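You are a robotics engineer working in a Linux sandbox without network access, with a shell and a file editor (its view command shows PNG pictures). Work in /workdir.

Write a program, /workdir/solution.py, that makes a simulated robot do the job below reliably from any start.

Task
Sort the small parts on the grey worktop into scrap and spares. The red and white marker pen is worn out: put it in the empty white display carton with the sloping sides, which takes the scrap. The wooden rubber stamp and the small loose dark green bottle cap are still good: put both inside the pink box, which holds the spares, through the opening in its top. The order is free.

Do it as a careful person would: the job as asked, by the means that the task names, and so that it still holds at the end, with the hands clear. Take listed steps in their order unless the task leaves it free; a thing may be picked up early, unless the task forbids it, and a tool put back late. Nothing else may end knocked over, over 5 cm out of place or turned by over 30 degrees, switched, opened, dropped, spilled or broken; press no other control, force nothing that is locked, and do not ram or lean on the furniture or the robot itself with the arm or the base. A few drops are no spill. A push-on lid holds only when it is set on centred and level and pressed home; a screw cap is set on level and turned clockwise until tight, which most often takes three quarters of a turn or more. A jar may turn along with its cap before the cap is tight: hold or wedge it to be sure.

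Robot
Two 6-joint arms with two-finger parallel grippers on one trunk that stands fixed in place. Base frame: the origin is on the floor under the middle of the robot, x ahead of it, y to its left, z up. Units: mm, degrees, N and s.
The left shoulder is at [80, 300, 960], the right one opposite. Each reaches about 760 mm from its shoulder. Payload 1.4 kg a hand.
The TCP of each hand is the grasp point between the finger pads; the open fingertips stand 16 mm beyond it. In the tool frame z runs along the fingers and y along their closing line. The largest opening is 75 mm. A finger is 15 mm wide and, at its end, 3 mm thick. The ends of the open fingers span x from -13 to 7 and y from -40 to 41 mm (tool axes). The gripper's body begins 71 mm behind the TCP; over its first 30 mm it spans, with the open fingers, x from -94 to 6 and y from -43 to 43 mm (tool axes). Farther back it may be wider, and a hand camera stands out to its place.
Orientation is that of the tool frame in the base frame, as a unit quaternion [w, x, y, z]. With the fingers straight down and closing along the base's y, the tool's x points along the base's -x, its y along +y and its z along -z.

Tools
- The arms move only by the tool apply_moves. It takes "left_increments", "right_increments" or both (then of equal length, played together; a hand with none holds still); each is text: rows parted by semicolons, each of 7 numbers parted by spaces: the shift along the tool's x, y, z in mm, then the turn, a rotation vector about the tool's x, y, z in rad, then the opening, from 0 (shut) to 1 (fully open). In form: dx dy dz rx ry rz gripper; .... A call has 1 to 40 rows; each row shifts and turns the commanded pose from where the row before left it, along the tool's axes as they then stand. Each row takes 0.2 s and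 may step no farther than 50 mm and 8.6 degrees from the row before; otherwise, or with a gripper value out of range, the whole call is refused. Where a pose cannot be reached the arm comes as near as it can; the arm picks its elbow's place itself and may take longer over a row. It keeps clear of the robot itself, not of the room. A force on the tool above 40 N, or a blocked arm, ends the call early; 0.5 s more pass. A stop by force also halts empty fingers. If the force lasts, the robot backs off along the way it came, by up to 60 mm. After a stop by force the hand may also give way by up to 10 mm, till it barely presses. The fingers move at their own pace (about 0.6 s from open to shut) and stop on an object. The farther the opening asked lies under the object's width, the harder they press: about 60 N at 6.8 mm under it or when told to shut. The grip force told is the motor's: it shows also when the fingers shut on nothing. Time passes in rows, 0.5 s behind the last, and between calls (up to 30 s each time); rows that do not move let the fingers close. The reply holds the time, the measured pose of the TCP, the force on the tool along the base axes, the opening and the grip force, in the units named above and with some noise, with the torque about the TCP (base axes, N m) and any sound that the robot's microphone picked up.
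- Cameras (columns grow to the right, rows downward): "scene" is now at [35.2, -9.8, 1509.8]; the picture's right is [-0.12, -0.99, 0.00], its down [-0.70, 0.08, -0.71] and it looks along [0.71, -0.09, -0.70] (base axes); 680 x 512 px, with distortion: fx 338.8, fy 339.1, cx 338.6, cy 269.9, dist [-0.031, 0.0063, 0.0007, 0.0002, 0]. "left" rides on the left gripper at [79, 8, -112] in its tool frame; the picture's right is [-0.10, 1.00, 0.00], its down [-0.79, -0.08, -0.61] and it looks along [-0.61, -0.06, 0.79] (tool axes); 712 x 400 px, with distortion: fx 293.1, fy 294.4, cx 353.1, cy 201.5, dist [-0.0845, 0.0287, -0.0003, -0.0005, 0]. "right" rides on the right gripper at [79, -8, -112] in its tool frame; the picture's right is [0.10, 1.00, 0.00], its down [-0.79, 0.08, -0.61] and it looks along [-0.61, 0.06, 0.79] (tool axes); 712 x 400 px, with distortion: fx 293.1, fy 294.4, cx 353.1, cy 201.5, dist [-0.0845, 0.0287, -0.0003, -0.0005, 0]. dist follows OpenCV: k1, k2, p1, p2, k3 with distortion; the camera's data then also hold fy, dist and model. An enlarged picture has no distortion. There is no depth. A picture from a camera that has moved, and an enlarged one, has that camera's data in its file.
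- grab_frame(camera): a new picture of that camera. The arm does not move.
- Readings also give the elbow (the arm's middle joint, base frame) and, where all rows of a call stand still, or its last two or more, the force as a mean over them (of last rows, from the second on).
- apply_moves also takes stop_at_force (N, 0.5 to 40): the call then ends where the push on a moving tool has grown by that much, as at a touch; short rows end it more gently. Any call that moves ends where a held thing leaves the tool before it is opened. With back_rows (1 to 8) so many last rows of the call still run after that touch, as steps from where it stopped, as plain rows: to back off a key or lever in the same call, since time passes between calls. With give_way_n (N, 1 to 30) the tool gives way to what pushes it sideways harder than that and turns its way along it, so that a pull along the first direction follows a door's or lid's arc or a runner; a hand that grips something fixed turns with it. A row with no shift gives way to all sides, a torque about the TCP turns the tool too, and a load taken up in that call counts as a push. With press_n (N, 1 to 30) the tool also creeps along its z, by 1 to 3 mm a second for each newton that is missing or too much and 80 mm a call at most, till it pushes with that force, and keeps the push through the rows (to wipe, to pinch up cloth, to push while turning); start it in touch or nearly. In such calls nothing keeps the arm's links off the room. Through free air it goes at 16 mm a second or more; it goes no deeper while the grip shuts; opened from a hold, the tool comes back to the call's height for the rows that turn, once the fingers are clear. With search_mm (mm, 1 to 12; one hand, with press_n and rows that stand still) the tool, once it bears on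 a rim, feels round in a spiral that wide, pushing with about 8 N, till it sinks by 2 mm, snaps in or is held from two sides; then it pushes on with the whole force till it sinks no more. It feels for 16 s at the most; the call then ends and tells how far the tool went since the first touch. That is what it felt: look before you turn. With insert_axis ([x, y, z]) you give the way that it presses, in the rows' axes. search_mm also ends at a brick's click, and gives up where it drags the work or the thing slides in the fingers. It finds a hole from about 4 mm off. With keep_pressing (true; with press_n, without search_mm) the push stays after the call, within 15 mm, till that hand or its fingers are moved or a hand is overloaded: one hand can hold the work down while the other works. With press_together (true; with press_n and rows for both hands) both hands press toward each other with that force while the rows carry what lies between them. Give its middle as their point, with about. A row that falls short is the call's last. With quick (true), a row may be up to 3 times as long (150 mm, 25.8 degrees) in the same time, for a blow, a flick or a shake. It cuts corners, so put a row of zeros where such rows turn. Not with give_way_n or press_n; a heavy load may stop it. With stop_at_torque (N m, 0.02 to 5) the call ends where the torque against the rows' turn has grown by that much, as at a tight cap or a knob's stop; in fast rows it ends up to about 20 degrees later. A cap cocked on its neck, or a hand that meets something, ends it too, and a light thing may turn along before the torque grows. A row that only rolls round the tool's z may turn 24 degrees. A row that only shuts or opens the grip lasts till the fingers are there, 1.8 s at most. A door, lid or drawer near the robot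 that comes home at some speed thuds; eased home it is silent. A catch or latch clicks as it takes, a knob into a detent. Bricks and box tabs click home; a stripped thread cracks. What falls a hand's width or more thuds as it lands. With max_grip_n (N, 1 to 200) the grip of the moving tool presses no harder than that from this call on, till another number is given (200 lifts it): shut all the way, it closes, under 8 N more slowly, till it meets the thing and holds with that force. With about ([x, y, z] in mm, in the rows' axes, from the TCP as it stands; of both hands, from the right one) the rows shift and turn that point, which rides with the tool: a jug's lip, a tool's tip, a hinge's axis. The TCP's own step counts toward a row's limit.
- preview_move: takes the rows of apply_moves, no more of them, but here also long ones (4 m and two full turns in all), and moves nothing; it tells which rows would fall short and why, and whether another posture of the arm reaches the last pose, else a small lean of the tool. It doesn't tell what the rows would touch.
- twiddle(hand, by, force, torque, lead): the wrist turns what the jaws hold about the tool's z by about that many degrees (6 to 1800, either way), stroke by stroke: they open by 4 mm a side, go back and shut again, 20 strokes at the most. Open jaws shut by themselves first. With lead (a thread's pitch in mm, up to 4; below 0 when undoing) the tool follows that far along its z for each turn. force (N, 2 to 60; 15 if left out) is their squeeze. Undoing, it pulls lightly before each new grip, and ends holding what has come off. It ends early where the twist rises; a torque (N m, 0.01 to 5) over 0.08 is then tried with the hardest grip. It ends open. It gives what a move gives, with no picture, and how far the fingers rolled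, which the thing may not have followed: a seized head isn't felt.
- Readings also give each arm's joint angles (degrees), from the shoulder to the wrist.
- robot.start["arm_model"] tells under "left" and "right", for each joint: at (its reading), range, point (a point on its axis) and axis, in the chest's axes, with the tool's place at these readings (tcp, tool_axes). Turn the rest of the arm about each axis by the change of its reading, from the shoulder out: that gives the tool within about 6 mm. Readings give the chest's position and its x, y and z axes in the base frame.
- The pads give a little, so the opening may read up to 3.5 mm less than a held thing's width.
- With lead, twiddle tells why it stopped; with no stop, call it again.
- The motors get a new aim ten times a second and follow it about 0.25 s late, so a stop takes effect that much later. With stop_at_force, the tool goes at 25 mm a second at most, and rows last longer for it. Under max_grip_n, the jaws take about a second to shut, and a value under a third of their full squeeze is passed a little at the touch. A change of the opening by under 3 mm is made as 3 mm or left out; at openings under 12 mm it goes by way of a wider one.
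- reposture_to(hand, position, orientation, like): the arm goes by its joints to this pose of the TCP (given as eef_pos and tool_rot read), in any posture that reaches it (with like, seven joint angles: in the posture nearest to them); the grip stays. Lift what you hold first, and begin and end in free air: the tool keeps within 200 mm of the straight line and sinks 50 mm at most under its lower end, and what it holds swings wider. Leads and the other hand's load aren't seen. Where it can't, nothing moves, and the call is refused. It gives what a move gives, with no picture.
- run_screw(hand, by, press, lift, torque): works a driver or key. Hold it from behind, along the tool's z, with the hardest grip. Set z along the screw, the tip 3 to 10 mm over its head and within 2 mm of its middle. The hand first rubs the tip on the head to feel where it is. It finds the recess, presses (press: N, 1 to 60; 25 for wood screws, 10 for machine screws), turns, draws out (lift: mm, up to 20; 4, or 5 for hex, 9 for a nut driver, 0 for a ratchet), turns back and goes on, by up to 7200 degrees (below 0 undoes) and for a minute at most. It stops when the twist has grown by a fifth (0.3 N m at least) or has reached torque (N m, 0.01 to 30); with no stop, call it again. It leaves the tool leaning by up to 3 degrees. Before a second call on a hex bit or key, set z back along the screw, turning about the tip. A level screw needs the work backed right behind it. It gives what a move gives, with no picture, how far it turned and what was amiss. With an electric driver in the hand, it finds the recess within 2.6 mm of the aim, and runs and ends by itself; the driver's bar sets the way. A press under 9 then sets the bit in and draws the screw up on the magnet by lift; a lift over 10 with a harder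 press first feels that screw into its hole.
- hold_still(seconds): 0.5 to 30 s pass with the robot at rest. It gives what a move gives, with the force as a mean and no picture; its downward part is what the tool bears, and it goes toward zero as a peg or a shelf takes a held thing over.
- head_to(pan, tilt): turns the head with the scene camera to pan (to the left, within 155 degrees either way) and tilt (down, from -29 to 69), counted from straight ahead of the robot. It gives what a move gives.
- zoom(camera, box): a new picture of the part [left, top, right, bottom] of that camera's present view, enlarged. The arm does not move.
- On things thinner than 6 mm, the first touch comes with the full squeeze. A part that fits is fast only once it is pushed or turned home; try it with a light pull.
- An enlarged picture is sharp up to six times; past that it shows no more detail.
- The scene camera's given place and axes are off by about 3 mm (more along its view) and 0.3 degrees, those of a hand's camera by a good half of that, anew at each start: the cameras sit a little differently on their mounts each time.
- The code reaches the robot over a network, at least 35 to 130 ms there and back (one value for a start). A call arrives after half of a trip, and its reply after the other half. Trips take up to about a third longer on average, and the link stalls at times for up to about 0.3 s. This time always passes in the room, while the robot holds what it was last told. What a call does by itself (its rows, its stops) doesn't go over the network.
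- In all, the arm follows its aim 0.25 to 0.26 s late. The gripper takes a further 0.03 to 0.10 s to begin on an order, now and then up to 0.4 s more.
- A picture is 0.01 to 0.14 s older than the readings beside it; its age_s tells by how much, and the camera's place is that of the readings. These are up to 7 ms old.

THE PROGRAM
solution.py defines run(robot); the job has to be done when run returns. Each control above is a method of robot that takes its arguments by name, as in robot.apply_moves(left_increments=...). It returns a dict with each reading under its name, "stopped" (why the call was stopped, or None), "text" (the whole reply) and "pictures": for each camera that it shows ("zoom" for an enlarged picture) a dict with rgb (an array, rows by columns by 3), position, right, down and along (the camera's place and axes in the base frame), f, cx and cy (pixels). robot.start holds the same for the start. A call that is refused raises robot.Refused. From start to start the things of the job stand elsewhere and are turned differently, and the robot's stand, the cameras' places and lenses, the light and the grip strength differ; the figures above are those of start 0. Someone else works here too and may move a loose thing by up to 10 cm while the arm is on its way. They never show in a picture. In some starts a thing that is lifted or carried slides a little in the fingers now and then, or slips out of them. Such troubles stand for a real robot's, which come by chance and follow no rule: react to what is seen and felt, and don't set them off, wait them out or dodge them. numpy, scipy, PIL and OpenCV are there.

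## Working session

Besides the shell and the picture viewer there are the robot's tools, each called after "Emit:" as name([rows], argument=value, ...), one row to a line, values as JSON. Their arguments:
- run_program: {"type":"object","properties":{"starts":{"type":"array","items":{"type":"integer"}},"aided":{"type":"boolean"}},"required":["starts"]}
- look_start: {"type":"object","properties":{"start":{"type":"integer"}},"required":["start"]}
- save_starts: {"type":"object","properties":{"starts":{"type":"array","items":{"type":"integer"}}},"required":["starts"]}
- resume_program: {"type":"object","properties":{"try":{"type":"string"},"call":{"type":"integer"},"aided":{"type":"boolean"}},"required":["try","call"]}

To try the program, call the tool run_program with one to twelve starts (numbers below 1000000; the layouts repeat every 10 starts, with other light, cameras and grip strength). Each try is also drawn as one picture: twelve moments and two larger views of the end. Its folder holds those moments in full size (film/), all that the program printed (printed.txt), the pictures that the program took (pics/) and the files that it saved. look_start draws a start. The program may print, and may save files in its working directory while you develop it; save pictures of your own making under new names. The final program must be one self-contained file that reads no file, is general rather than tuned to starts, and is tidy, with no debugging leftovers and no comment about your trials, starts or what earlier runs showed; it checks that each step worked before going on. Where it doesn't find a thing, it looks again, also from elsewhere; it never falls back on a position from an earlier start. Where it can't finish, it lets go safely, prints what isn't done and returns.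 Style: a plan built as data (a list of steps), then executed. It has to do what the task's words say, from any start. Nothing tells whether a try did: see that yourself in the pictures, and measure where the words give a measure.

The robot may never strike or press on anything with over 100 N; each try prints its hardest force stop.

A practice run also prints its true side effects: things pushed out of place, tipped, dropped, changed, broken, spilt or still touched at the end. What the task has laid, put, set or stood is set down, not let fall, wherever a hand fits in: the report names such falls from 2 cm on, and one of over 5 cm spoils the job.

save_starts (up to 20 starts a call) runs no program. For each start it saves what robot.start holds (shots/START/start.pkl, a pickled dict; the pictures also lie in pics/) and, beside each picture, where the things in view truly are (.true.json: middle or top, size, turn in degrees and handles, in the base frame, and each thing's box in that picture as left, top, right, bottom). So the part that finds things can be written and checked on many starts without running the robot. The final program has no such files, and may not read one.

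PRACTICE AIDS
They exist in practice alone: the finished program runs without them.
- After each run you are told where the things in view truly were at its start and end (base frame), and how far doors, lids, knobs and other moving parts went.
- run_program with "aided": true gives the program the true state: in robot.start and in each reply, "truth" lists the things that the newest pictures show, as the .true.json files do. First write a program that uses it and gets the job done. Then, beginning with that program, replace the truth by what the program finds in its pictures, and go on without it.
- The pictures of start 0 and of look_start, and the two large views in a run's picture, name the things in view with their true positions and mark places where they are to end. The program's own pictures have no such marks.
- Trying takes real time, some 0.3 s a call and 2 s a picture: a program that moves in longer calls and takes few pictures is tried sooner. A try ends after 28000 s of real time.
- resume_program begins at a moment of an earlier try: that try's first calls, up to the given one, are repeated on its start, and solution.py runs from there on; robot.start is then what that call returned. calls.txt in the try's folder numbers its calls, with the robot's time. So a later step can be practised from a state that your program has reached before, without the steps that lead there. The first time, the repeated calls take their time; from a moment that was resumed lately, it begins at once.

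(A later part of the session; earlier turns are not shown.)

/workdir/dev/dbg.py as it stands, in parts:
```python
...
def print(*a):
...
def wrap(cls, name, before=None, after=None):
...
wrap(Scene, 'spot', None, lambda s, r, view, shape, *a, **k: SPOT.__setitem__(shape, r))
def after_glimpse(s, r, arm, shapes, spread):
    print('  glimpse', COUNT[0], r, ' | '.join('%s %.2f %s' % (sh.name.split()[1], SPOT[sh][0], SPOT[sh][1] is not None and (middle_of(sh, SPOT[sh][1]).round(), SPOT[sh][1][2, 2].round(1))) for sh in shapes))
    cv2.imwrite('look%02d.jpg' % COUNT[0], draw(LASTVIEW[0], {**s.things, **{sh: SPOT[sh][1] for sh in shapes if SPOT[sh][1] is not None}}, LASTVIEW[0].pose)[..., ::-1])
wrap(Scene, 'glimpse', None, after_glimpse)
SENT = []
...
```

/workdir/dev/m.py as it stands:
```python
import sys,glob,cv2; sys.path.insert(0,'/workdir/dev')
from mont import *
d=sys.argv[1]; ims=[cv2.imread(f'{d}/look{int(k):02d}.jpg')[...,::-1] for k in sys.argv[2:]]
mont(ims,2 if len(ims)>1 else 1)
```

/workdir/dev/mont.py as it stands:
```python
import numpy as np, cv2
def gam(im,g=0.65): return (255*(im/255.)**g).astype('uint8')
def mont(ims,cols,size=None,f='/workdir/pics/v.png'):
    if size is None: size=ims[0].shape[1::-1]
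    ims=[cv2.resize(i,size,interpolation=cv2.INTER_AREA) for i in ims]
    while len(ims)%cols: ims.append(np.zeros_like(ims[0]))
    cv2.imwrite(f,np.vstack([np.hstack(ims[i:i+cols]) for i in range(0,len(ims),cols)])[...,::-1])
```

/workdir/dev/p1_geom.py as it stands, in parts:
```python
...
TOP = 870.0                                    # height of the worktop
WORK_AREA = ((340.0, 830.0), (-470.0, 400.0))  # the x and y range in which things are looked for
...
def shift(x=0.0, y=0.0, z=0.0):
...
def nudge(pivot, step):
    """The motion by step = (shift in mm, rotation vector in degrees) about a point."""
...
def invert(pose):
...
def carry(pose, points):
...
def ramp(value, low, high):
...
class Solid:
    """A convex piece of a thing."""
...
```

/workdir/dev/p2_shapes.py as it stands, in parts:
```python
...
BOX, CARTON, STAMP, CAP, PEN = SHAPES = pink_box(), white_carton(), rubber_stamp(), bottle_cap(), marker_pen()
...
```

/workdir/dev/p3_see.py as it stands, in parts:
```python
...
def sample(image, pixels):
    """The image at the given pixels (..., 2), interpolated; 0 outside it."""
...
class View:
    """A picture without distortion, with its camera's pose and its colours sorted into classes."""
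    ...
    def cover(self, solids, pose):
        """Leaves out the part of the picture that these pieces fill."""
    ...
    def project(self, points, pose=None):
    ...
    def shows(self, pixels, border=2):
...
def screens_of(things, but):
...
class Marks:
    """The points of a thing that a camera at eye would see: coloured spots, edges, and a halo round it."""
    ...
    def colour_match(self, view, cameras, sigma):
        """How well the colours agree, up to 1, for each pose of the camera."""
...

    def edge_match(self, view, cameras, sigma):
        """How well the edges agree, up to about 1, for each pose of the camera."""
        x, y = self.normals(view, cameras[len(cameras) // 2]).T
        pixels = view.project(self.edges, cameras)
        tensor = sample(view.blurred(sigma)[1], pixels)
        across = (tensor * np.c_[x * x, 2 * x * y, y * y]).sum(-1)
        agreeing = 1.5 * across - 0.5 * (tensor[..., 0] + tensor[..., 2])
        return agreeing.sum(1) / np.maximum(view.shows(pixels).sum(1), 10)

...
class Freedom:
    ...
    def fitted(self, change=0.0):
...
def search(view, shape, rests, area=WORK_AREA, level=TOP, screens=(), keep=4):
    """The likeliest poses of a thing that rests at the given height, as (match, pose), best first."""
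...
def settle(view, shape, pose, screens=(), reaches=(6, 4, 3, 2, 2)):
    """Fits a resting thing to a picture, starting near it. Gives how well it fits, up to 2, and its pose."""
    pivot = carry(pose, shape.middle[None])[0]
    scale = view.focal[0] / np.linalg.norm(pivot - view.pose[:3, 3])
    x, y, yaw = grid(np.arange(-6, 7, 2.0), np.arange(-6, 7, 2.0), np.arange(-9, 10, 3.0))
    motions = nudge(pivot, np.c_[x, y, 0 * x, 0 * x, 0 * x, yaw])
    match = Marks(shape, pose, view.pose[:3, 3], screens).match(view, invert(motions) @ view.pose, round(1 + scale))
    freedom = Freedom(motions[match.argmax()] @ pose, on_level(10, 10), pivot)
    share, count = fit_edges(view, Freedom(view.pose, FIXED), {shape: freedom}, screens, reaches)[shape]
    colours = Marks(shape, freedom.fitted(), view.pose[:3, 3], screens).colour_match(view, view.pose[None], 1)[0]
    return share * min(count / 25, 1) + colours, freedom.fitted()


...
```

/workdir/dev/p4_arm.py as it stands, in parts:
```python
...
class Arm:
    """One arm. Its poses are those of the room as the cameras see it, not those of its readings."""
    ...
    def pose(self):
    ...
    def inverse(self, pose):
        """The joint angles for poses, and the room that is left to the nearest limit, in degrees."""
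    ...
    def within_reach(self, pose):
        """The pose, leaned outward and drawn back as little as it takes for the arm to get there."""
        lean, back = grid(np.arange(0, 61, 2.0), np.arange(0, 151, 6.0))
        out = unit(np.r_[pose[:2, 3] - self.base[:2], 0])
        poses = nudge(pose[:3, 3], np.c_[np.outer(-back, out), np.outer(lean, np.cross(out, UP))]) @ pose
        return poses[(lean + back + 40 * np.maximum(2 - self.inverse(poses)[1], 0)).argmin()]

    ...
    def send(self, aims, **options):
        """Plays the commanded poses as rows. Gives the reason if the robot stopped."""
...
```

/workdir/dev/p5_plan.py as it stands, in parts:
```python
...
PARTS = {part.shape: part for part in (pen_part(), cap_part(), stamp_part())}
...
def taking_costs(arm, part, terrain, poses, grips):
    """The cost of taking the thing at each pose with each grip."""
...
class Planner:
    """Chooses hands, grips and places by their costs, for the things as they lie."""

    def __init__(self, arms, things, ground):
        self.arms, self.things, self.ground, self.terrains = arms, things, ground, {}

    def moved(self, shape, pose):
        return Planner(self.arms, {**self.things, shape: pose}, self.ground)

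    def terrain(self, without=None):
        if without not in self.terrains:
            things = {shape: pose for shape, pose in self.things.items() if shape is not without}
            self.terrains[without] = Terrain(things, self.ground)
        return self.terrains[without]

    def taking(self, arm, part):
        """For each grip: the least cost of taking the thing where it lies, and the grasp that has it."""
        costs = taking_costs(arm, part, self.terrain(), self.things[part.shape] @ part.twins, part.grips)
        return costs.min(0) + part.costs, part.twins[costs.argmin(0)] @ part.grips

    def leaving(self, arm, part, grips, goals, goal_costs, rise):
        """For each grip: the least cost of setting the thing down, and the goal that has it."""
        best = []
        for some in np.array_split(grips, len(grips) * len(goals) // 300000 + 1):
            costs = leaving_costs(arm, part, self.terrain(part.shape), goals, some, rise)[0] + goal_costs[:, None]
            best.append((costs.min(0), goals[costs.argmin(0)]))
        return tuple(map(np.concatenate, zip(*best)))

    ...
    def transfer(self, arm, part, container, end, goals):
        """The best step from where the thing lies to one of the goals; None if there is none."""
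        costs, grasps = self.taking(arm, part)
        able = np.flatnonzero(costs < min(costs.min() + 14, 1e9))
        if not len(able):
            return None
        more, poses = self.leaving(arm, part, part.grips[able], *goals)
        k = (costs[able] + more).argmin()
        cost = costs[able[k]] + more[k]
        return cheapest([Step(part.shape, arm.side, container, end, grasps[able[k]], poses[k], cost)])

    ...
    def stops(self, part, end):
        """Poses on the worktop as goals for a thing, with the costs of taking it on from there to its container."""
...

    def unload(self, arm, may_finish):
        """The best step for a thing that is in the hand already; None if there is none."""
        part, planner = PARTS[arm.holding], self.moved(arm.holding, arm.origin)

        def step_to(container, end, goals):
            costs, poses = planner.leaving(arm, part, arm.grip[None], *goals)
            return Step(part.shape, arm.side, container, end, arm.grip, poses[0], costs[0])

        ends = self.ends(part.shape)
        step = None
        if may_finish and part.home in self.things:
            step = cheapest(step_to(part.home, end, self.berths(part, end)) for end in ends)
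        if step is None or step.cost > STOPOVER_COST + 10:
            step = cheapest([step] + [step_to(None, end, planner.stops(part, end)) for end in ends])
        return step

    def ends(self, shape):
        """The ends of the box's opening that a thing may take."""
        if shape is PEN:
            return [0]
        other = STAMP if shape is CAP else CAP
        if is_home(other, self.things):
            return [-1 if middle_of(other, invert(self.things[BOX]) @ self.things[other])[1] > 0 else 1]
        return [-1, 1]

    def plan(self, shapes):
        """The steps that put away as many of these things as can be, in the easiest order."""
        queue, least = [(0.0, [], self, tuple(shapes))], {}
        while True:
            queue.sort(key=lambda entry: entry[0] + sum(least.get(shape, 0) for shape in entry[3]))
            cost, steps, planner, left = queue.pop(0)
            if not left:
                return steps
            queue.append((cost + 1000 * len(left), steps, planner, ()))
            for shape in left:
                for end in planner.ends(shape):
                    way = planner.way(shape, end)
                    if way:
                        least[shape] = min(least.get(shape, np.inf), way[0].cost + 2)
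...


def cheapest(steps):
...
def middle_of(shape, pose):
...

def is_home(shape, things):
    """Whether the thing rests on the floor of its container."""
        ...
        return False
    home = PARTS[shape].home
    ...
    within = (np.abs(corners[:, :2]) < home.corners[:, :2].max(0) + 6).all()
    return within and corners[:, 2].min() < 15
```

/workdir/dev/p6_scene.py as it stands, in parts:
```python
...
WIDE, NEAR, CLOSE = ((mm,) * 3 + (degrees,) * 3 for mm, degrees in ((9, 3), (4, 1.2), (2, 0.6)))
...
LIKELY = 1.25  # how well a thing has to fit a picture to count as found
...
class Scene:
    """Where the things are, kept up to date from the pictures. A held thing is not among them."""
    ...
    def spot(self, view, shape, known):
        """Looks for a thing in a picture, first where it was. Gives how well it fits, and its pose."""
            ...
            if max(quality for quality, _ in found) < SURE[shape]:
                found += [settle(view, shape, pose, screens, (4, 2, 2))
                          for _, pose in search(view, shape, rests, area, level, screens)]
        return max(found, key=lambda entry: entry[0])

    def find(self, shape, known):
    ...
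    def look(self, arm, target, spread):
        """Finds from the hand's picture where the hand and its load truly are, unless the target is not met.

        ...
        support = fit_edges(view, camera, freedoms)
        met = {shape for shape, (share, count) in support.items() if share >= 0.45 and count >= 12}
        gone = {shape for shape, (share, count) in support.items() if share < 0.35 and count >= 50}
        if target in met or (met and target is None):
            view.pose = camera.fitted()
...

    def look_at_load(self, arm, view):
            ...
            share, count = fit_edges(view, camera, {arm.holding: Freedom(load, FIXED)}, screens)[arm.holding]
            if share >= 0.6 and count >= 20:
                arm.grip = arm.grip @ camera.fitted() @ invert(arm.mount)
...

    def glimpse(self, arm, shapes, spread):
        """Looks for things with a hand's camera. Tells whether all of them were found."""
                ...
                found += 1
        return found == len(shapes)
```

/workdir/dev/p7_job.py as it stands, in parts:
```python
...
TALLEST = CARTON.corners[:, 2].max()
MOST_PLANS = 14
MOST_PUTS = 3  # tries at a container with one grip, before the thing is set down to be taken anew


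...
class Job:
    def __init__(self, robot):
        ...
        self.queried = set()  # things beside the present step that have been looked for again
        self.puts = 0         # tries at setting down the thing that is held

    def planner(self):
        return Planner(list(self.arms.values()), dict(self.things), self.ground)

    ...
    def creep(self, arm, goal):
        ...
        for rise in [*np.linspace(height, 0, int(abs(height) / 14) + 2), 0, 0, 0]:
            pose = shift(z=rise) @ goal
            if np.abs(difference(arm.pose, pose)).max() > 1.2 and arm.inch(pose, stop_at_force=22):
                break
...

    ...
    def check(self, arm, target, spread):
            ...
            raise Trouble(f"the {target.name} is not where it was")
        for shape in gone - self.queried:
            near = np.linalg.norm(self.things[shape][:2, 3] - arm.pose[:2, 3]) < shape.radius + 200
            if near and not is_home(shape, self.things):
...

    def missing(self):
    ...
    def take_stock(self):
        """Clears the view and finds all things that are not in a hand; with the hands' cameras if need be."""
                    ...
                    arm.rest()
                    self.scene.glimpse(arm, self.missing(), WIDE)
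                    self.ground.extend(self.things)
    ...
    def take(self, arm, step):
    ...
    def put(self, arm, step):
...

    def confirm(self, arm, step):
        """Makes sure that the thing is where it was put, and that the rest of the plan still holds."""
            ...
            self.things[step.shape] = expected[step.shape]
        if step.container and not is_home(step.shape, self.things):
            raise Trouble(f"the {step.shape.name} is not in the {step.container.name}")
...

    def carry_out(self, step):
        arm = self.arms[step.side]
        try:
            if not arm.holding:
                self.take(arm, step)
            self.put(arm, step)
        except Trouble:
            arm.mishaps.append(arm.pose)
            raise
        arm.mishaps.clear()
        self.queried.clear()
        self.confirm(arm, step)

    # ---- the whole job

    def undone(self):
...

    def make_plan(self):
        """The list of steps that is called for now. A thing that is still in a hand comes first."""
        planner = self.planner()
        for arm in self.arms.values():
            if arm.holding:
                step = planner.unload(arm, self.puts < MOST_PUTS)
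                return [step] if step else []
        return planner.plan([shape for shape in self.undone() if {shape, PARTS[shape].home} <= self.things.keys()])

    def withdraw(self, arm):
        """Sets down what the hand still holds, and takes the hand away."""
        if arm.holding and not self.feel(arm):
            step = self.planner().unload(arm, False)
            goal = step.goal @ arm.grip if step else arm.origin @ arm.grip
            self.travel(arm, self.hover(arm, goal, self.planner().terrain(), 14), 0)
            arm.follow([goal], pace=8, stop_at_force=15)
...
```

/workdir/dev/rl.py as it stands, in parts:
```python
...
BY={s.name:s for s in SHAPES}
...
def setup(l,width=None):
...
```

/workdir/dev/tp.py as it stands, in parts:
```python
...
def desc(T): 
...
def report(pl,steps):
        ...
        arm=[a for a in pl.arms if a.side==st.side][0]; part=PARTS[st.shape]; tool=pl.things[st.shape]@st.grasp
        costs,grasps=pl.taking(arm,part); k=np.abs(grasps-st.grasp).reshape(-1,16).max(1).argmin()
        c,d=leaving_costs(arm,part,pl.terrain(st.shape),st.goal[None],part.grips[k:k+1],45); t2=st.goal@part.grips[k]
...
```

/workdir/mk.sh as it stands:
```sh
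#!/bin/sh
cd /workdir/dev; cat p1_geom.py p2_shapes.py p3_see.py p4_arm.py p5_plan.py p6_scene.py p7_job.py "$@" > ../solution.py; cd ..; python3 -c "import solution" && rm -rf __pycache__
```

```bash
cd /workdir; grep -B1 "may have been" runs/014_start62/log.txt | cut -c1-260; grep -E "^ *21[3-9] |^ *22[0-1] " runs/014_start63/calls.txt | cut -c1-120; python3 - <<'EOF'
import pickle,numpy as np
np.set_printoptions(suppress=True,precision=1,linewidth=200)
S=pickle.load(open('/workdir/runs/014_start63/sent.pkl','rb'))
T=[l.split() for l in open('/workdir/runs/014_start63/calls.txt')]
t=[float(c[1]) for c in T if c[0].rstrip(':.')=='216'][0]
for s in S:
    if t-25<s[5]<t+25: print(s[5],s[0],s[1],'aim',s[2],'got',s[3],np.array(s[4]),s[6])
EOF
grep -A12 "carton cost 14.2" runs/014_start67/log.txt | head -0; grep "survey" runs/014_start67/log.txt | sed -n 3,4p | cut -c1-260
```

```text
  look 16 left pink box True [640.9  12.9 950.2] tilt 65 az -63 yz 0 step [-0.1  0.1  3.1 -0.4 -0.2  0. ] box 0.87/127 c0.48 car 0.00/60 c0.00 load 0.75/20 [-0.9 -0.1 -0.7  0.  -0.9  0. ]
Planning anew: the white carton may have been moved
213 428.9 s apply_moves
214 430.2 s hold_still
215 430.3 s grab_frame
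216 436.8 s apply_moves
217 438.1 s hold_still
218 441.8 s apply_moves
219 448.7 s apply_moves
220 451.1 s apply_moves
221 452.4 s hold_still
413.9 left 10 aim [-38.3  32.1  70.7  26.   -2.9   2.6] got [-38.1  33.   71.   25.6  -3.    2.8] [38.1 33.   0.  71.  25.7 87.  -2.7] {}
416.7 left 11 aim [-31.   28.6  79.7  17.4  23.6  -9.9] got [-31.2  29.4  79.3  17.9  23.1  -9.4] [ 31.2  29.5   0.   79.2  18.  113.2   9.5] {}
418.6 left 7 aim [-31.   30.   86.7   9.   23.6  -9.9] got [-31.3  29.8  86.4   9.4  23.4  -9.6] [ 31.3  29.7   0.   86.4   9.5 113.3   9.6] {}
423.0 left 8 aim [-31.3  28.4  77.2  20.1  23.3  -9.6] got [-31.3  29.3  77.8  19.6  23.2  -9.5] [ 31.3  29.2   0.   77.8  19.6 113.2   9.5] {}
427.1 left 18 aim [-28.6  51.4  40.2  33.2  28.5 -16.7] got [-28.9  50.4  41.2  32.7  27.9 -16.2] [ 28.9  50.4   0.   41.1  32.8 118.   16.3] {}
428.9 left 6 aim [-28.5  53.8  36.5  36.4  28.3 -16.9] got [-28.7  52.7  37.9  35.4  28.1 -16.8] [ 28.8  52.8   0.   37.7  35.5 118.3  16.9] {}
436.8 left 29 aim [-27.9  64.1  14.6  51.1  26.8 -17.6] got [-28.3  59.3  26.4  45.7  27.4 -17.3] [ 28.3  59.4   0.   26.2  45.8 117.3  17.3] {'stop_at_force': 22}
441.8 left 15 aim [-28.8  45.6  34.5  34.7  29.  -15.6] got [-28.5  46.9  34.5  35.7  28.7 -16. ] [ 28.5  47.1   0.   34.1  36.  118.7  16. ] {}
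448.7 left 32 aim [ 28.  -27.8  94.9  84.3  -0.6  -4.5] got [ 27.6 -26.9  93.6  84.6   0.   -4.5] [-27.6 -26.9   0.   93.6  84.6  90.    4.5] {}
451.1 left 9 aim [ 28.3 -22.5 107.3  80.6  -0.9  -4.3] got [ 28.3 -21.8 106.1  81.7  -0.3  -4.2] [-28.3 -21.8   0.  106.1  81.7  89.7   4.2] {}
455.9 left 9 aim [ 27.7 -28.7  94.9  83.8   0.5  -4.6] got [ 27.7 -27.7  94.4  84.8   0.6  -4.4] [-27.7 -27.7   0.   94.3  84.8  90.7   4.5] {}
  survey box [587. 100. 870.] 127 up1.0 1.84 | carton [ 655. -127.  870.] 75 up1.0 1.39 | stamp [516. 264. 870.] 117 up1.0 1.94 | cap [ 506. -130.  870.] 1 up1.0 1.94 | pen [401. 202. 879.] 90 up1.0 1.44 missing []
  survey box [587. 100. 870.] 127 up1.0 1.85 | carton [ 655. -127.  870.] 75 up1.0 1.39 | stamp [516. 264. 870.] 117 up1.0 1.94 | cap [ 506. -130.  870.] -1 up1.0 1.94 | pen [401. 202. 879.] 90 up1.0 1.45 missing []
```

```bash
cd /workdir; python3 dev/m.py runs/014_start63 32 33 34 36
```

```text
(no output)
```

View /workdir/pics/v.png

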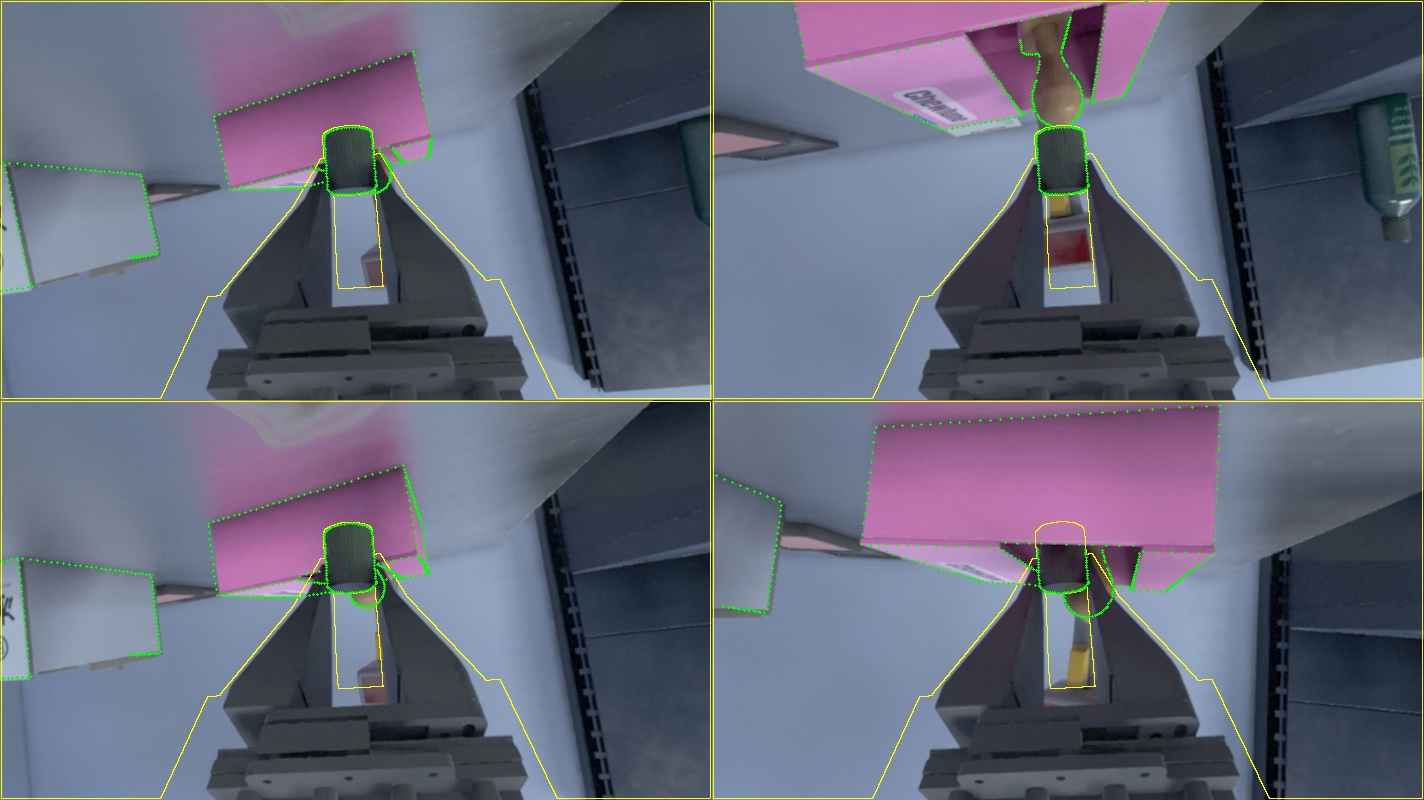

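```bash
cd /workdir; ls runs/014_start67/pics | grep -v json | sed -n 28,52p | tr '\n' ' '; cat dev/mont.py; cat dev/tv.py | head -40
```

```text
117_right.png 123_right.png 130_right.png 136_right.png 152_right.png 158_right.png 163_right.png 170_zoom.png 171_zoom.png 172_zoom.png 173_zoom.png 174_zoom.png 175_zoom.png 178_zoom.png 179_zoom.png 180_zoom.png 182_zoom.png 183_zoom.png 184_zoom.png 190_right.png 196_zoom.png 197_zoom.png 198_zoom.png 199_zoom.png 200_zoom.png import numpy as np, cv2
def gam(im,g=0.65): return (255*(im/255.)**g).astype('uint8')
def mont(ims,cols,size=None,f='/workdir/pics/v.png'):
    if size is None: size=ims[0].shape[1::-1]
    ims=[cv2.resize(i,size,interpolation=cv2.INTER_AREA) for i in ims]
    while len(ims)%cols: ims.append(np.zeros_like(ims[0]))
    cv2.imwrite(f,np.vstack([np.hstack(ims[i:i+cols]) for i in range(0,len(ims),cols)])[...,::-1])
import sys,pickle,time; sys.path.insert(0,'dev')
from mont import *
exec(''.join(open(f'dev/{f}.py').read() for f in ['p1_geom','p2_shapes','p3_see']))
L={s:pickle.load(open(f'runs/005_start{s}/log.pkl','rb')) for s in (20,21,22,23,24,25,26,27,29)}
NAMES={BOX:'pink sweets box',CARTON:'display carton',STAMP:'rubber stamp',CAP:'lid',PEN:'marker pen'}
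def yaw_of(T): return np.degrees(np.arctan2(T[1,0],T[0,0]))
def draw(view,things,cam=None,screens=(),im=None,col=(0,255,0),z=1):
    cam=view.pose if cam is None else cam
    if im is None: im=cv2.resize(gam(view.rgb),None,fx=z,fy=z)
    for sh,T in things.items():
        m=Marks(sh,T,cam[:3,3],list(screens)+[(o.solids,t) for o,t in things.items() if o is not sh],sh.grain/3)
        for u in view.project(m.edges,cam):
            if abs(u).max()<5000: cv2.circle(im,tuple(np.round((u+.5)*z-.5).astype(int)),0 if z==1 else 1,col,-1)
    return im
if __name__=='__main__':
    fits={}
    for s,l in L.items():
        wide=View(l['wide']); out=[]
        for sh in SHAPES:
            t0=time.time(); c=search(wide,sh,sh.rests[:1]); c=sorted([settle(wide,sh,p,reaches=(4,2,2)) for m,p in c],key=lambda e:-e[0])
            z=View(l['zoom'][NAMES[sh]],wide.grey); q,T=settle(z,sh,c[0][1]); tr=l['truth'][NAMES[sh]]; per=sh.rests[0][1]
            far=[e[0] for e in c if np.linalg.norm(e[1][:2,3]-T[:2,3])>30]
            fits[s,sh.name]=T
            out.append('%s %.2f/%.2f/%.2f|%.2f %s %.1f (%.0fs)'%(sh.name.split()[1],c[0][0],c[1][0] if len(c)>1 else 0,max(far+[0]),q,(T[:2,3]-tr['centre'][:2]).round(1),(yaw_of(T)-tr['yaw']+per/2)%per-per/2,time.time()-t0))
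        print(s,'; '.join(out))
    pickle.dump(fits,open('dev/fits.pkl','wb'))
```

```bash
cd /workdir; python3 - <<'EOF'
import sys; sys.path.insert(0,'dev')
from mont import *
mont([gam(cv2.imread(f'runs/014_start67/pics/{k}_zoom.png')[...,::-1]) for k in (170,175)],2)
EOF
```

```text
(no output)
```

View /workdir/pics/v.png

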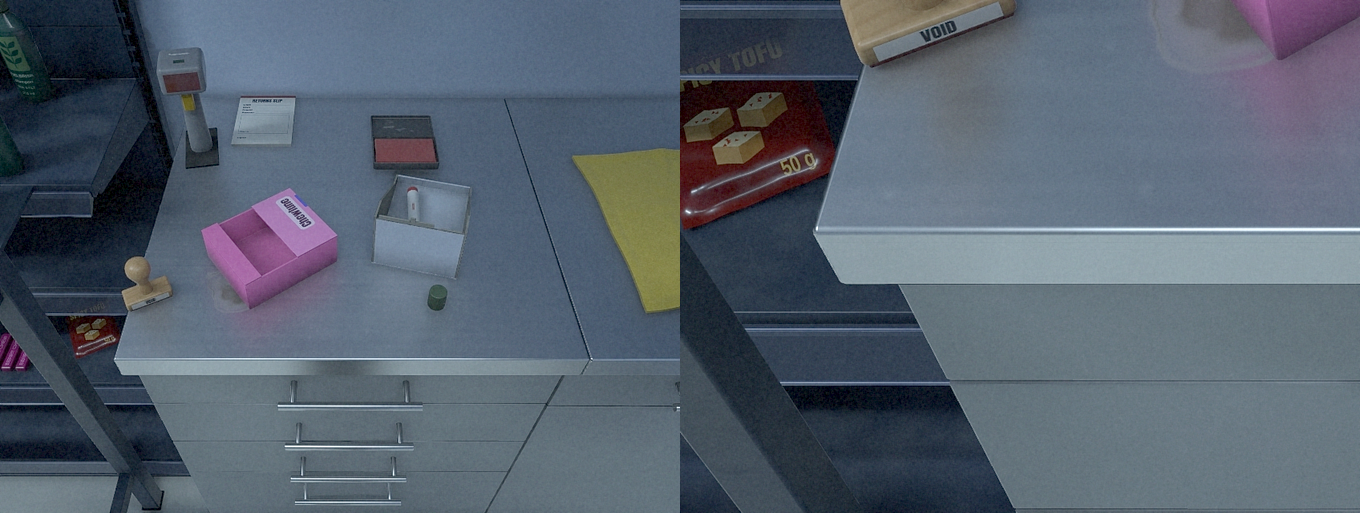

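```bash
cd /workdir; python3 - <<'EOF'
p='/workdir/dev/p3_see.py'; s=open(p).read()
s=s.replace('''    def edge_match(self, view, cameras, sigma):''','''    def tint(self, view, camera):
        """The share of the spots that should have the thing's own colour and do; 1 if hardly any are in view."""
        pixels = view.project(self.spots[self.colours == self.colour], camera)
        pixels = pixels[view.shows(pixels)]
        return sample(view.classes[self.colour], pixels).mean() if len(pixels) >= 3 else 1.0

    def edge_match(self, view, cameras, sigma):''')
open(p,'w').write(s)
EOF
cat > dev/fp.py <<'EOF'
"""false positives of the finder: best candidates away from the true things, in each run's first wide picture"""
import sys,glob,json,re,os
from multiprocessing import Pool
exec(''.join(open(f'/workdir/dev/{f}.py').read() for f in ['p1_geom','p2_shapes','p3_see','p4_arm','p5_plan','p6_scene']))
from PIL import Image
def load(f):
    d=json.load(open(f[:-4]+'.json')); d['rgb']=np.array(Image.open(f).convert('RGB')); return d
def one(d):
    f=sorted(glob.glob(d+'/pics/*_zoom.png'))[0]; wide=View(load(f)); sc=Scene(None); known={}; out=[]
    for sh in SHAPES:
        q,T=sc.spot(wide,sh,known); known[sh]=T
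        out.append((sh.name,'true',q,Marks(sh,T,wide.pose[:3,3],screens_of(known,sh)).tint(wide,wide.pose),None))
    for sh in SHAPES:
        scr=screens_of(known,sh); T=known[sh]
        v=View(load(f)); v.cover([Solid(carry(nudge(np.zeros(3),np.zeros(6)),(sh.corners-sh.middle)*1.25+sh.middle))],T)
        c=[]
        places=[(sh.rests,WORK_AREA,TOP)]+([(sh.rests,[(m-80,m+80) for m in known[BOX][:2,3]],TOP+54.1)] if sh in PARTS else [])
        for rests,area,level in places:
            c+=[settle(v,sh,p,scr,(4,2,2)) for _,p in search(v,sh,rests,area,level,scr,keep=5)]
        c=[e for e in c if np.linalg.norm(middle_of(sh,e[1])-middle_of(sh,T))>sh.radius*0.6]
        if c:
            q,P=max(c,key=lambda e:e[0]); out.append((sh.name,'false',q,Marks(sh,P,v.pose[:3,3],scr).tint(v,v.pose),middle_of(sh,P).round()))
    return d,out
if __name__=='__main__':
    cv2.setNumThreads(1)
    R=Pool(os.cpu_count()).map(one,sorted(sum((glob.glob(f'/workdir/runs/{a}*') for a in sys.argv[1:]),[])))
    for sh in SHAPES:
        t=np.array([e[2:4] for d,o in R for e in o if e[:2]==(sh.name,'true')],float)
        f=sorted([(round(e[2],2),round(float(e[3]),2),e[4].tolist(),d[-2:]) for d,o in R for e in o if e[:2]==(sh.name,'false')],reverse=True)
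        print(sh.name,'true min q/tint',t.min(0).round(2),'false',[tuple(float(v) if isinstance(v,np.floating) else v for v in x) for x in f[:4]])
EOF
nproc; OMP_NUM_THREADS=1 timeout 550 python3 dev/fp.py 010 011 014; python3 dev/m.py runs/014_start62 15 16
```

```text
2
```

View /workdir/pics/v.png

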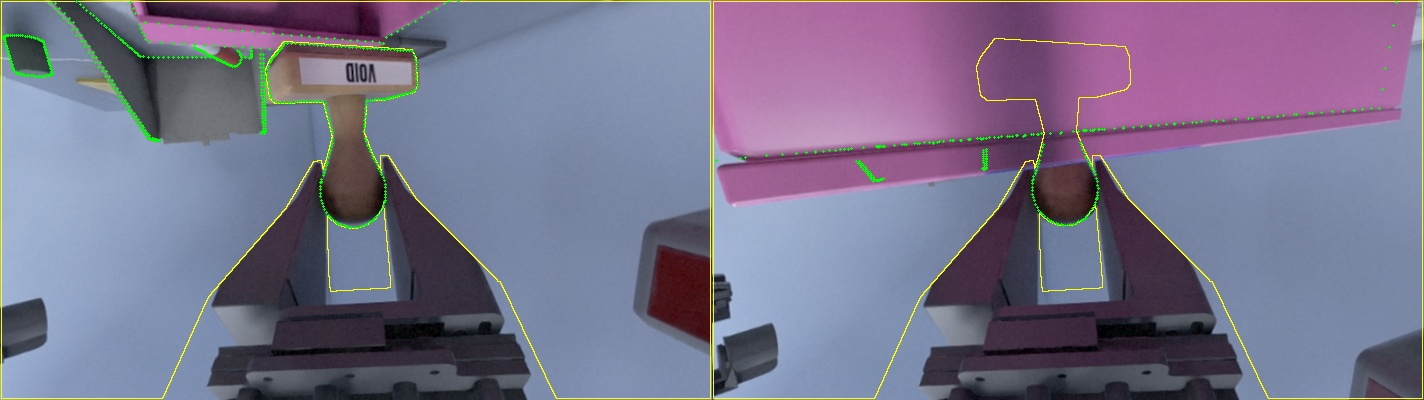

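```bash
cd /workdir; pkill -f fp.py; mkdir -p /tmp/fp && cp dev/p?_*.py /tmp/fp/ && sed 's#/workdir/dev/#/tmp/fp/#' dev/fp.py > /tmp/fp/fp.py; (OMP_NUM_THREADS=1 OPENBLAS_NUM_THREADS=1 nohup python3 /tmp/fp/fp.py 011_start4 > /tmp/fp/out.txt 2>&1 &) 
cat > dev/tint.py <<'EOF'
import sys
exec(open('/workdir/dev/rl.py').read())
rows={}
for d in sorted(sum((glob.glob(f'/workdir/runs/{a}*') for a in sys.argv[1:]),[])):
    L=pickle.load(open(d+'/looks.pkl','rb'))
    for k,l in enumerate(L,1):
        t=BY.get(l['target'])
        if t is None or t not in PARTS: continue
        sc,arm,t=setup(l); view,met,gone=sc.look(arm,t,l['spread'] if False else {9:WIDE,4:NEAR,2:CLOSE}[l['spread'][0]])
        if t in met: rows.setdefault(t.name,[]).append((round(float(Marks(t,sc.things[t],view.pose[:3,3],screens_of(sc.things,t)).tint(view,view.pose)),2),d[-2:],k))
for k,v in rows.items(): print(k,len(v),sorted(v)[:22])
EOF
OMP_NUM_THREADS=1 timeout 560 python3 dev/tint.py 014; cat /tmp/fp/out.txt
```

```text
marker pen 52 [(0.0, '67', 21), (0.0, '67', 22), (0.0, '67', 24), (0.0, '67', 25), (0.0, '67', 27), (0.0, '67', 28), (0.0, '67', 29), (0.0, '67', 30), (0.0, '67', 32), (0.0, '67', 33), (0.0, '67', 34), (0.0, '67', 35), (0.0, '67', 36), (0.0, '67', 37), (0.0, '67', 38), (0.0, '67', 39), (0.0, '67', 43), (0.0, '67', 44), (0.0, '67', 45), (0.0, '67', 46), (0.0, '67', 47), (0.0, '67', 48)]
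rubber stamp 20 [(0.75, '63', 13), (0.76, '61', 13), (0.81, '63', 10), (0.82, '62', 13), (0.83, '63', 12), (0.86, '60', 12), (0.86, '63', 11), (0.87, '60', 9), (0.87, '61', 12), (0.88, '61', 11), (0.89, '62', 12), (0.91, '60', 11), (0.91, '62', 11), (0.92, '61', 10), (0.94, '66', 10), (0.95, '60', 10), (0.95, '62', 10), (0.95, '66', 12), (0.96, '66', 13), (0.98, '66', 11)]
bottle cap 24 [(0.39, '62', 25), (0.51, '61', 22), (0.61, '60', 21), (0.63, '63', 22), (0.7, '66', 22), (0.73, '61', 21), (0.74, '60', 18), (0.76, '61', 20), (0.77, '60', 19), (0.79, '63', 21), (0.8, '63', 31), (0.81, '63', 30), (0.84, '61', 19), (0.84, '62', 24), (0.84, '66', 19), (0.85, '62', 22), (0.85, '63', 19), (0.85, '66', 21), (0.87, '62', 23), (0.87, '63', 28), (0.88, '63', 20), (0.89, '63', 29)]
```

```bash
cd /workdir; python3 - <<'EOF'
def edit(p,pairs):
    s=open(p).read()
    for a,b in pairs:
        if isinstance(a,tuple):
            i=s.index(a[0]); j=s.index(a[1],i); s=s[:i]+b+s[j:]
        else:
            assert s.count(a)==1,(p,s.count(a),a); s=s.replace(a,b)
    open(p,'w').write(s)
edit('dev/p3_see.py',[('''    colours = Marks(shape, freedom.fitted(), view.pose[:3, 3], screens).colour_match(view, view.pose[None], 1)[0]
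    return share * min(count / 25, 1) + colours, freedom.fitted()
''','''    marks = Marks(shape, freedom.fitted(), view.pose[:3, 3], screens)
    quality = share * min(count / 25, 1) + marks.colour_match(view, view.pose[None], 1)[0]
    return quality * ramp(marks.tint(view, view.pose), 0.0, 0.25), freedom.fitted()
''')])
edit('dev/p4_arm.py',[("np.maximum(2 - self.inverse(poses)[1], 0)","np.maximum(3 - self.inverse(poses)[1], 0)")])
edit('dev/p5_plan.py',[
(('    """Chooses hands, grips and places by their costs','    def moved(self'),'''    """Chooses hands, grips and places by their costs, for the things as they lie.

    With a holder, the plan begins with the thing that this arm holds already."""

    def __init__(self, arms, things, ground, holder=None):
        self.arms, self.things, self.ground, self.holder, self.terrains = arms, dict(things), ground, holder, {}
        if holder:
            self.things[holder.holding] = holder.origin

'''),
(('    def taking(self, arm, part):','    def leaving(self'),'''    def taking(self, arm, part):
        """The grips on a thing, the least cost of taking it with each, and the grasp that has it."""
        if self.holder:
            return self.holder.grip[None], np.array([0.0 if arm is self.holder else np.inf]), self.holder.grip[None]
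        costs = taking_costs(arm, part, self.terrain(), self.things[part.shape] @ part.twins, part.grips)
        return part.grips, costs.min(0) + part.costs, part.twins[costs.argmin(0)] @ part.grips

'''),
("        costs, grasps = self.taking(arm, part)\n","        grips, costs, grasps = self.taking(arm, part)\n"),
("self.leaving(arm, part, part.grips[able], *goals)","self.leaving(arm, part, grips[able], *goals)"),
(('    def unload(self','    def ends(self'),'''    def set_aside(self):
        """The step that sets the held thing down on the worktop; None if there is none."""
        part = PARTS[self.holder.holding]
        return cheapest(self.transfer(self.holder, part, None, end, self.stops(part, end))
                        for end in self.ends(part.shape))

'''),
("            for shape in left:\n                for end","            for shape in [planner.holder.holding] if planner.holder else left:\n                for end"),
])
edit('dev/p6_scene.py',[
('''                found += [settle(view, shape, pose, screens, (4, 2, 2))
                          for _, pose in search(view, shape, rests, area, level, screens)]
''','''                found += [settle(view, shape, pose, screens, (4, 2, 2))
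                          for _, pose in search(view, shape, rests, area, level, screens)
                          if level == TOP or lies_over(middle_of(shape, pose)[None], BOX, known[BOX])]
'''),
('''        met = {shape for shape, (share, count) in support.items() if share >= 0.45 and count >= 12}
        gone = {shape for shape, (share, count) in support.items() if share < 0.35 and count >= 50}
''','''        met, gone = set(), set()
        for shape, (share, count) in support.items():
            marks = Marks(shape, freedoms[shape].fitted(), camera.fitted()[:3, 3], screens_of(self.things, shape))
            if shape in PARTS and marks.tint(view, camera.fitted()) < 0.12:
                share = 0.0
            if share >= 0.45 and count >= 12:
                met.add(shape)
            if share < 0.35 and count >= 50:
                gone.add(shape)
'''),
("count >= 20:","count >= 30:"),
(("    def glimpse(self","        return found == len(shapes)\n"),'''    def scout(self, arm, shapes):
        """Looks for things with a hand's camera."""
        view, _, _ = self.look(arm, None, WIDE)
        for shape in shapes:
            quality, pose = self.spot(view, shape, self.things)
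            if quality > LIKELY:
                self.things[shape] = pose
'''),("        return found == len(shapes)\n",""),
])
edit('dev/p5_plan.py',[(("def is_home(","    return within and corners[:, 2].min() < 15"),'''def lies_over(points, container, pose):
    """Whether all the points are within the container's outline, seen from above."""
    return (np.abs(carry(invert(pose), points)[:, :2]) < container.corners[:, :2].max(0) + 6).all()


def is_home(shape, things):
    """Whether the thing rests on the floor of its container."""
    if shape not in PARTS or shape not in things or PARTS[shape].home not in things:
        return False
    home, corners = PARTS[shape].home, carry(things[shape], shape.corners)
'''),("    return within and corners[:, 2].min() < 15","    return lies_over(corners, home, things[home]) and corners[:, 2].min() < TOP + 15")])
edit('dev/p7_job.py',[
("MOST_PLANS = 14\nMOST_PUTS = 3  # tries at a container with one grip, before the thing is set down to be taken anew\n",
 "MOST_PLANS = 20\nMOST_SETBACKS = 8  # with one thing, before it is given up\nMOST_PUTS = 3      # tries with one grip, before the thing is set down to be taken anew\n"),
("        self.puts = 0         # tries at setting down the thing that is held\n","        self.puts = 0         # tries at setting down the thing that is held\n        self.setbacks = dict.fromkeys(PARTS, 0)\n"),
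('''    def planner(self):
        return Planner(list(self.arms.values()), dict(self.things), self.ground)''','''    def planner(self, holder=None):
        return Planner(list(self.arms.values()), self.things, self.ground, holder)'''),
("            pose = shift(z=rise) @ goal\n","            pose = arm.within_reach(shift(z=rise) @ goal) if rise > 14 else shift(z=rise) @ goal\n"),
('''        for shape in gone - self.queried:
''','''        for shape in gone - self.queried if spread is not CLOSE else ():
'''),
("self.scene.glimpse(arm, self.missing(), WIDE)","self.scene.scout(arm, self.missing())"),
(("    def confirm(self, arm, step):","        if step.container and not is_home(step.shape"),'''    def confirm(self, step):
        """Makes sure that the thing is where it was put, and that the rest of the plan still holds."""
        expected = dict(self.things)
        self.take_stock()
'''),
(("    def carry_out(self, step):","    # ---- the whole job"),'''    def carry_out(self, step):
        arm = self.arms[step.side]
        try:
            if not arm.holding:
                self.take(arm, step)
            self.put(arm, step)
            arm.mishaps.clear()
            self.queried.clear()
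            self.confirm(step)
        except Trouble:
            arm.mishaps.append(arm.pose)
            self.setbacks[step.shape] += 1
            raise

'''),
(("    def make_plan(self):","    def withdraw(self"),'''    def make_plan(self):
        """The list of steps that is called for now."""
        holder = next((arm for arm in self.arms.values() if arm.holding), None)
        planner = self.planner(holder)
        shapes = [shape for shape in self.undone()
                  if {shape, PARTS[shape].home} <= planner.things.keys() and self.setbacks[shape] < MOST_SETBACKS]
        if holder is None:
            return planner.plan(shapes)
        plan = planner.plan(shapes) if holder.holding in shapes and self.puts < MOST_PUTS else []
        return plan or [step for step in [planner.set_aside()] if step]

'''),
("            step = self.planner().unload(arm, False)\n            goal = step.goal @ arm.grip if step else arm.origin @ arm.grip\n","            step = self.planner(arm).set_aside()\n            goal = (step.goal if step else arm.origin) @ arm.grip\n"),
])
edit('dev/dbg.py',[("def after_glimpse(s, r, arm, shapes, spread):","def after_glimpse(s, r, arm, shapes):"),("COUNT[0], r, ' | '","COUNT[0], all(sh in s.things for sh in shapes), ' | '"),("wrap(Scene, 'glimpse'","wrap(Scene, 'scout'")])
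edit('dev/tp.py',[("costs,grasps=pl.taking","_,costs,grasps=pl.taking")])
EOF
./mk.sh dbg.py; awk 'length>120{print FILENAME": "FNR}' dev/p?_*.py; cat /tmp/fp/out.txt; pgrep -f fp.py
```

```text
3928
3933
3934
```

```bash
cd /workdir; cat > dev/drop.py <<'EOF'


# test harness: lets things fall on purpose, to practise the recovery
DROP = dict(rng=None, todo={}, n=0)
_follow = Arm.follow
def follow(self, path, pace=24.0, **k):
    if DROP['rng'] is None:
        DROP['rng'] = rng = np.random.default_rng(int(self.robot.start['pictures']['scene']['rgb'].sum()))
        DROP['todo'] = {sh: int(rng.choice([2, 2, 3, 3, 4, 5])) for sh in DROP_THESE}
    if not self.holding: DROP['n'] = 0
    elif self.holding in DROP['todo'] and pace == 24.0:
        DROP['n'] += 1
        if DROP['n'] >= DROP['todo'][self.holding] and len(path) > 10:
            del DROP['todo'][self.holding]
            _follow(self, path[:int(DROP['rng'].integers(6, len(path)))], pace, **k)
            print('  DROP', self.holding.name, desc(self.pose))
            self.opening = 60; self.send([self.aim] * 4); self.opening = 0; self.send([self.aim] * 6)
            return 'the held thing left the tool'
    return _follow(self, path, pace, **k)
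Arm.follow = follow
DROP_THESE = [CAP, STAMP, PEN]
EOF
sleep 420; cat /tmp/fp/out.txt; pgrep -f fp.py
```

```text
pink box true min q/tint [1.71 1.  ] false [(0.84, 0.19, [335.0, 402.0, 897.0], '44'), (0.65, 0.0, [738.0, 45.0, 897.0], '41'), (0.52, 0.0, [727.0, 32.0, 897.0], '42'), (0.49, 0.0, [769.0, 195.0, 897.0], '45')]
white carton true min q/tint [1.49 0.95] false [(1.18, 1.0, [491.0, -91.0, 917.0], '47'), (1.14, 1.0, [501.0, -135.0, 917.0], '44'), (1.1, 1.0, [876.0, 63.0, 917.0], '40'), (0.98, 1.0, [894.0, 46.0, 917.0], '42')]
rubber stamp true min q/tint [1.79 0.96] false [(1.24, 0.58, [849.0, 166.0, 894.0], '48'), (1.19, 0.72, [432.0, 314.0, 894.0], '47'), (1.15, 0.74, [428.0, 338.0, 894.0], '45'), (1.13, 0.52, [809.0, 64.0, 955.0], '43')]
bottle cap true min q/tint [1.82 0.85] false [(0.8, 1.0, [565.0, -238.0, 882.0], '49'), (0.72, 0.0, [564.0, -300.0, 882.0], '40'), (0.68, 0.0, [435.0, -231.0, 882.0], '48'), (0.56, 0.0, [513.0, -335.0, 882.0], '43')]
marker pen true min q/tint [1.79 0.97] false [(1.46, 0.0, [397.0, -133.0, 879.0], '44'), (1.46, 0.0, [356.0, 201.0, 879.0], '42'), (1.45, 0.0, [399.0, 165.0, 879.0], '45'), (1.45, 0.0, [389.0, 123.0, 879.0], '47')]
```

```bash
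cd /workdir; ./mk.sh dbg.py drop.py
```

```text
(no output)
```

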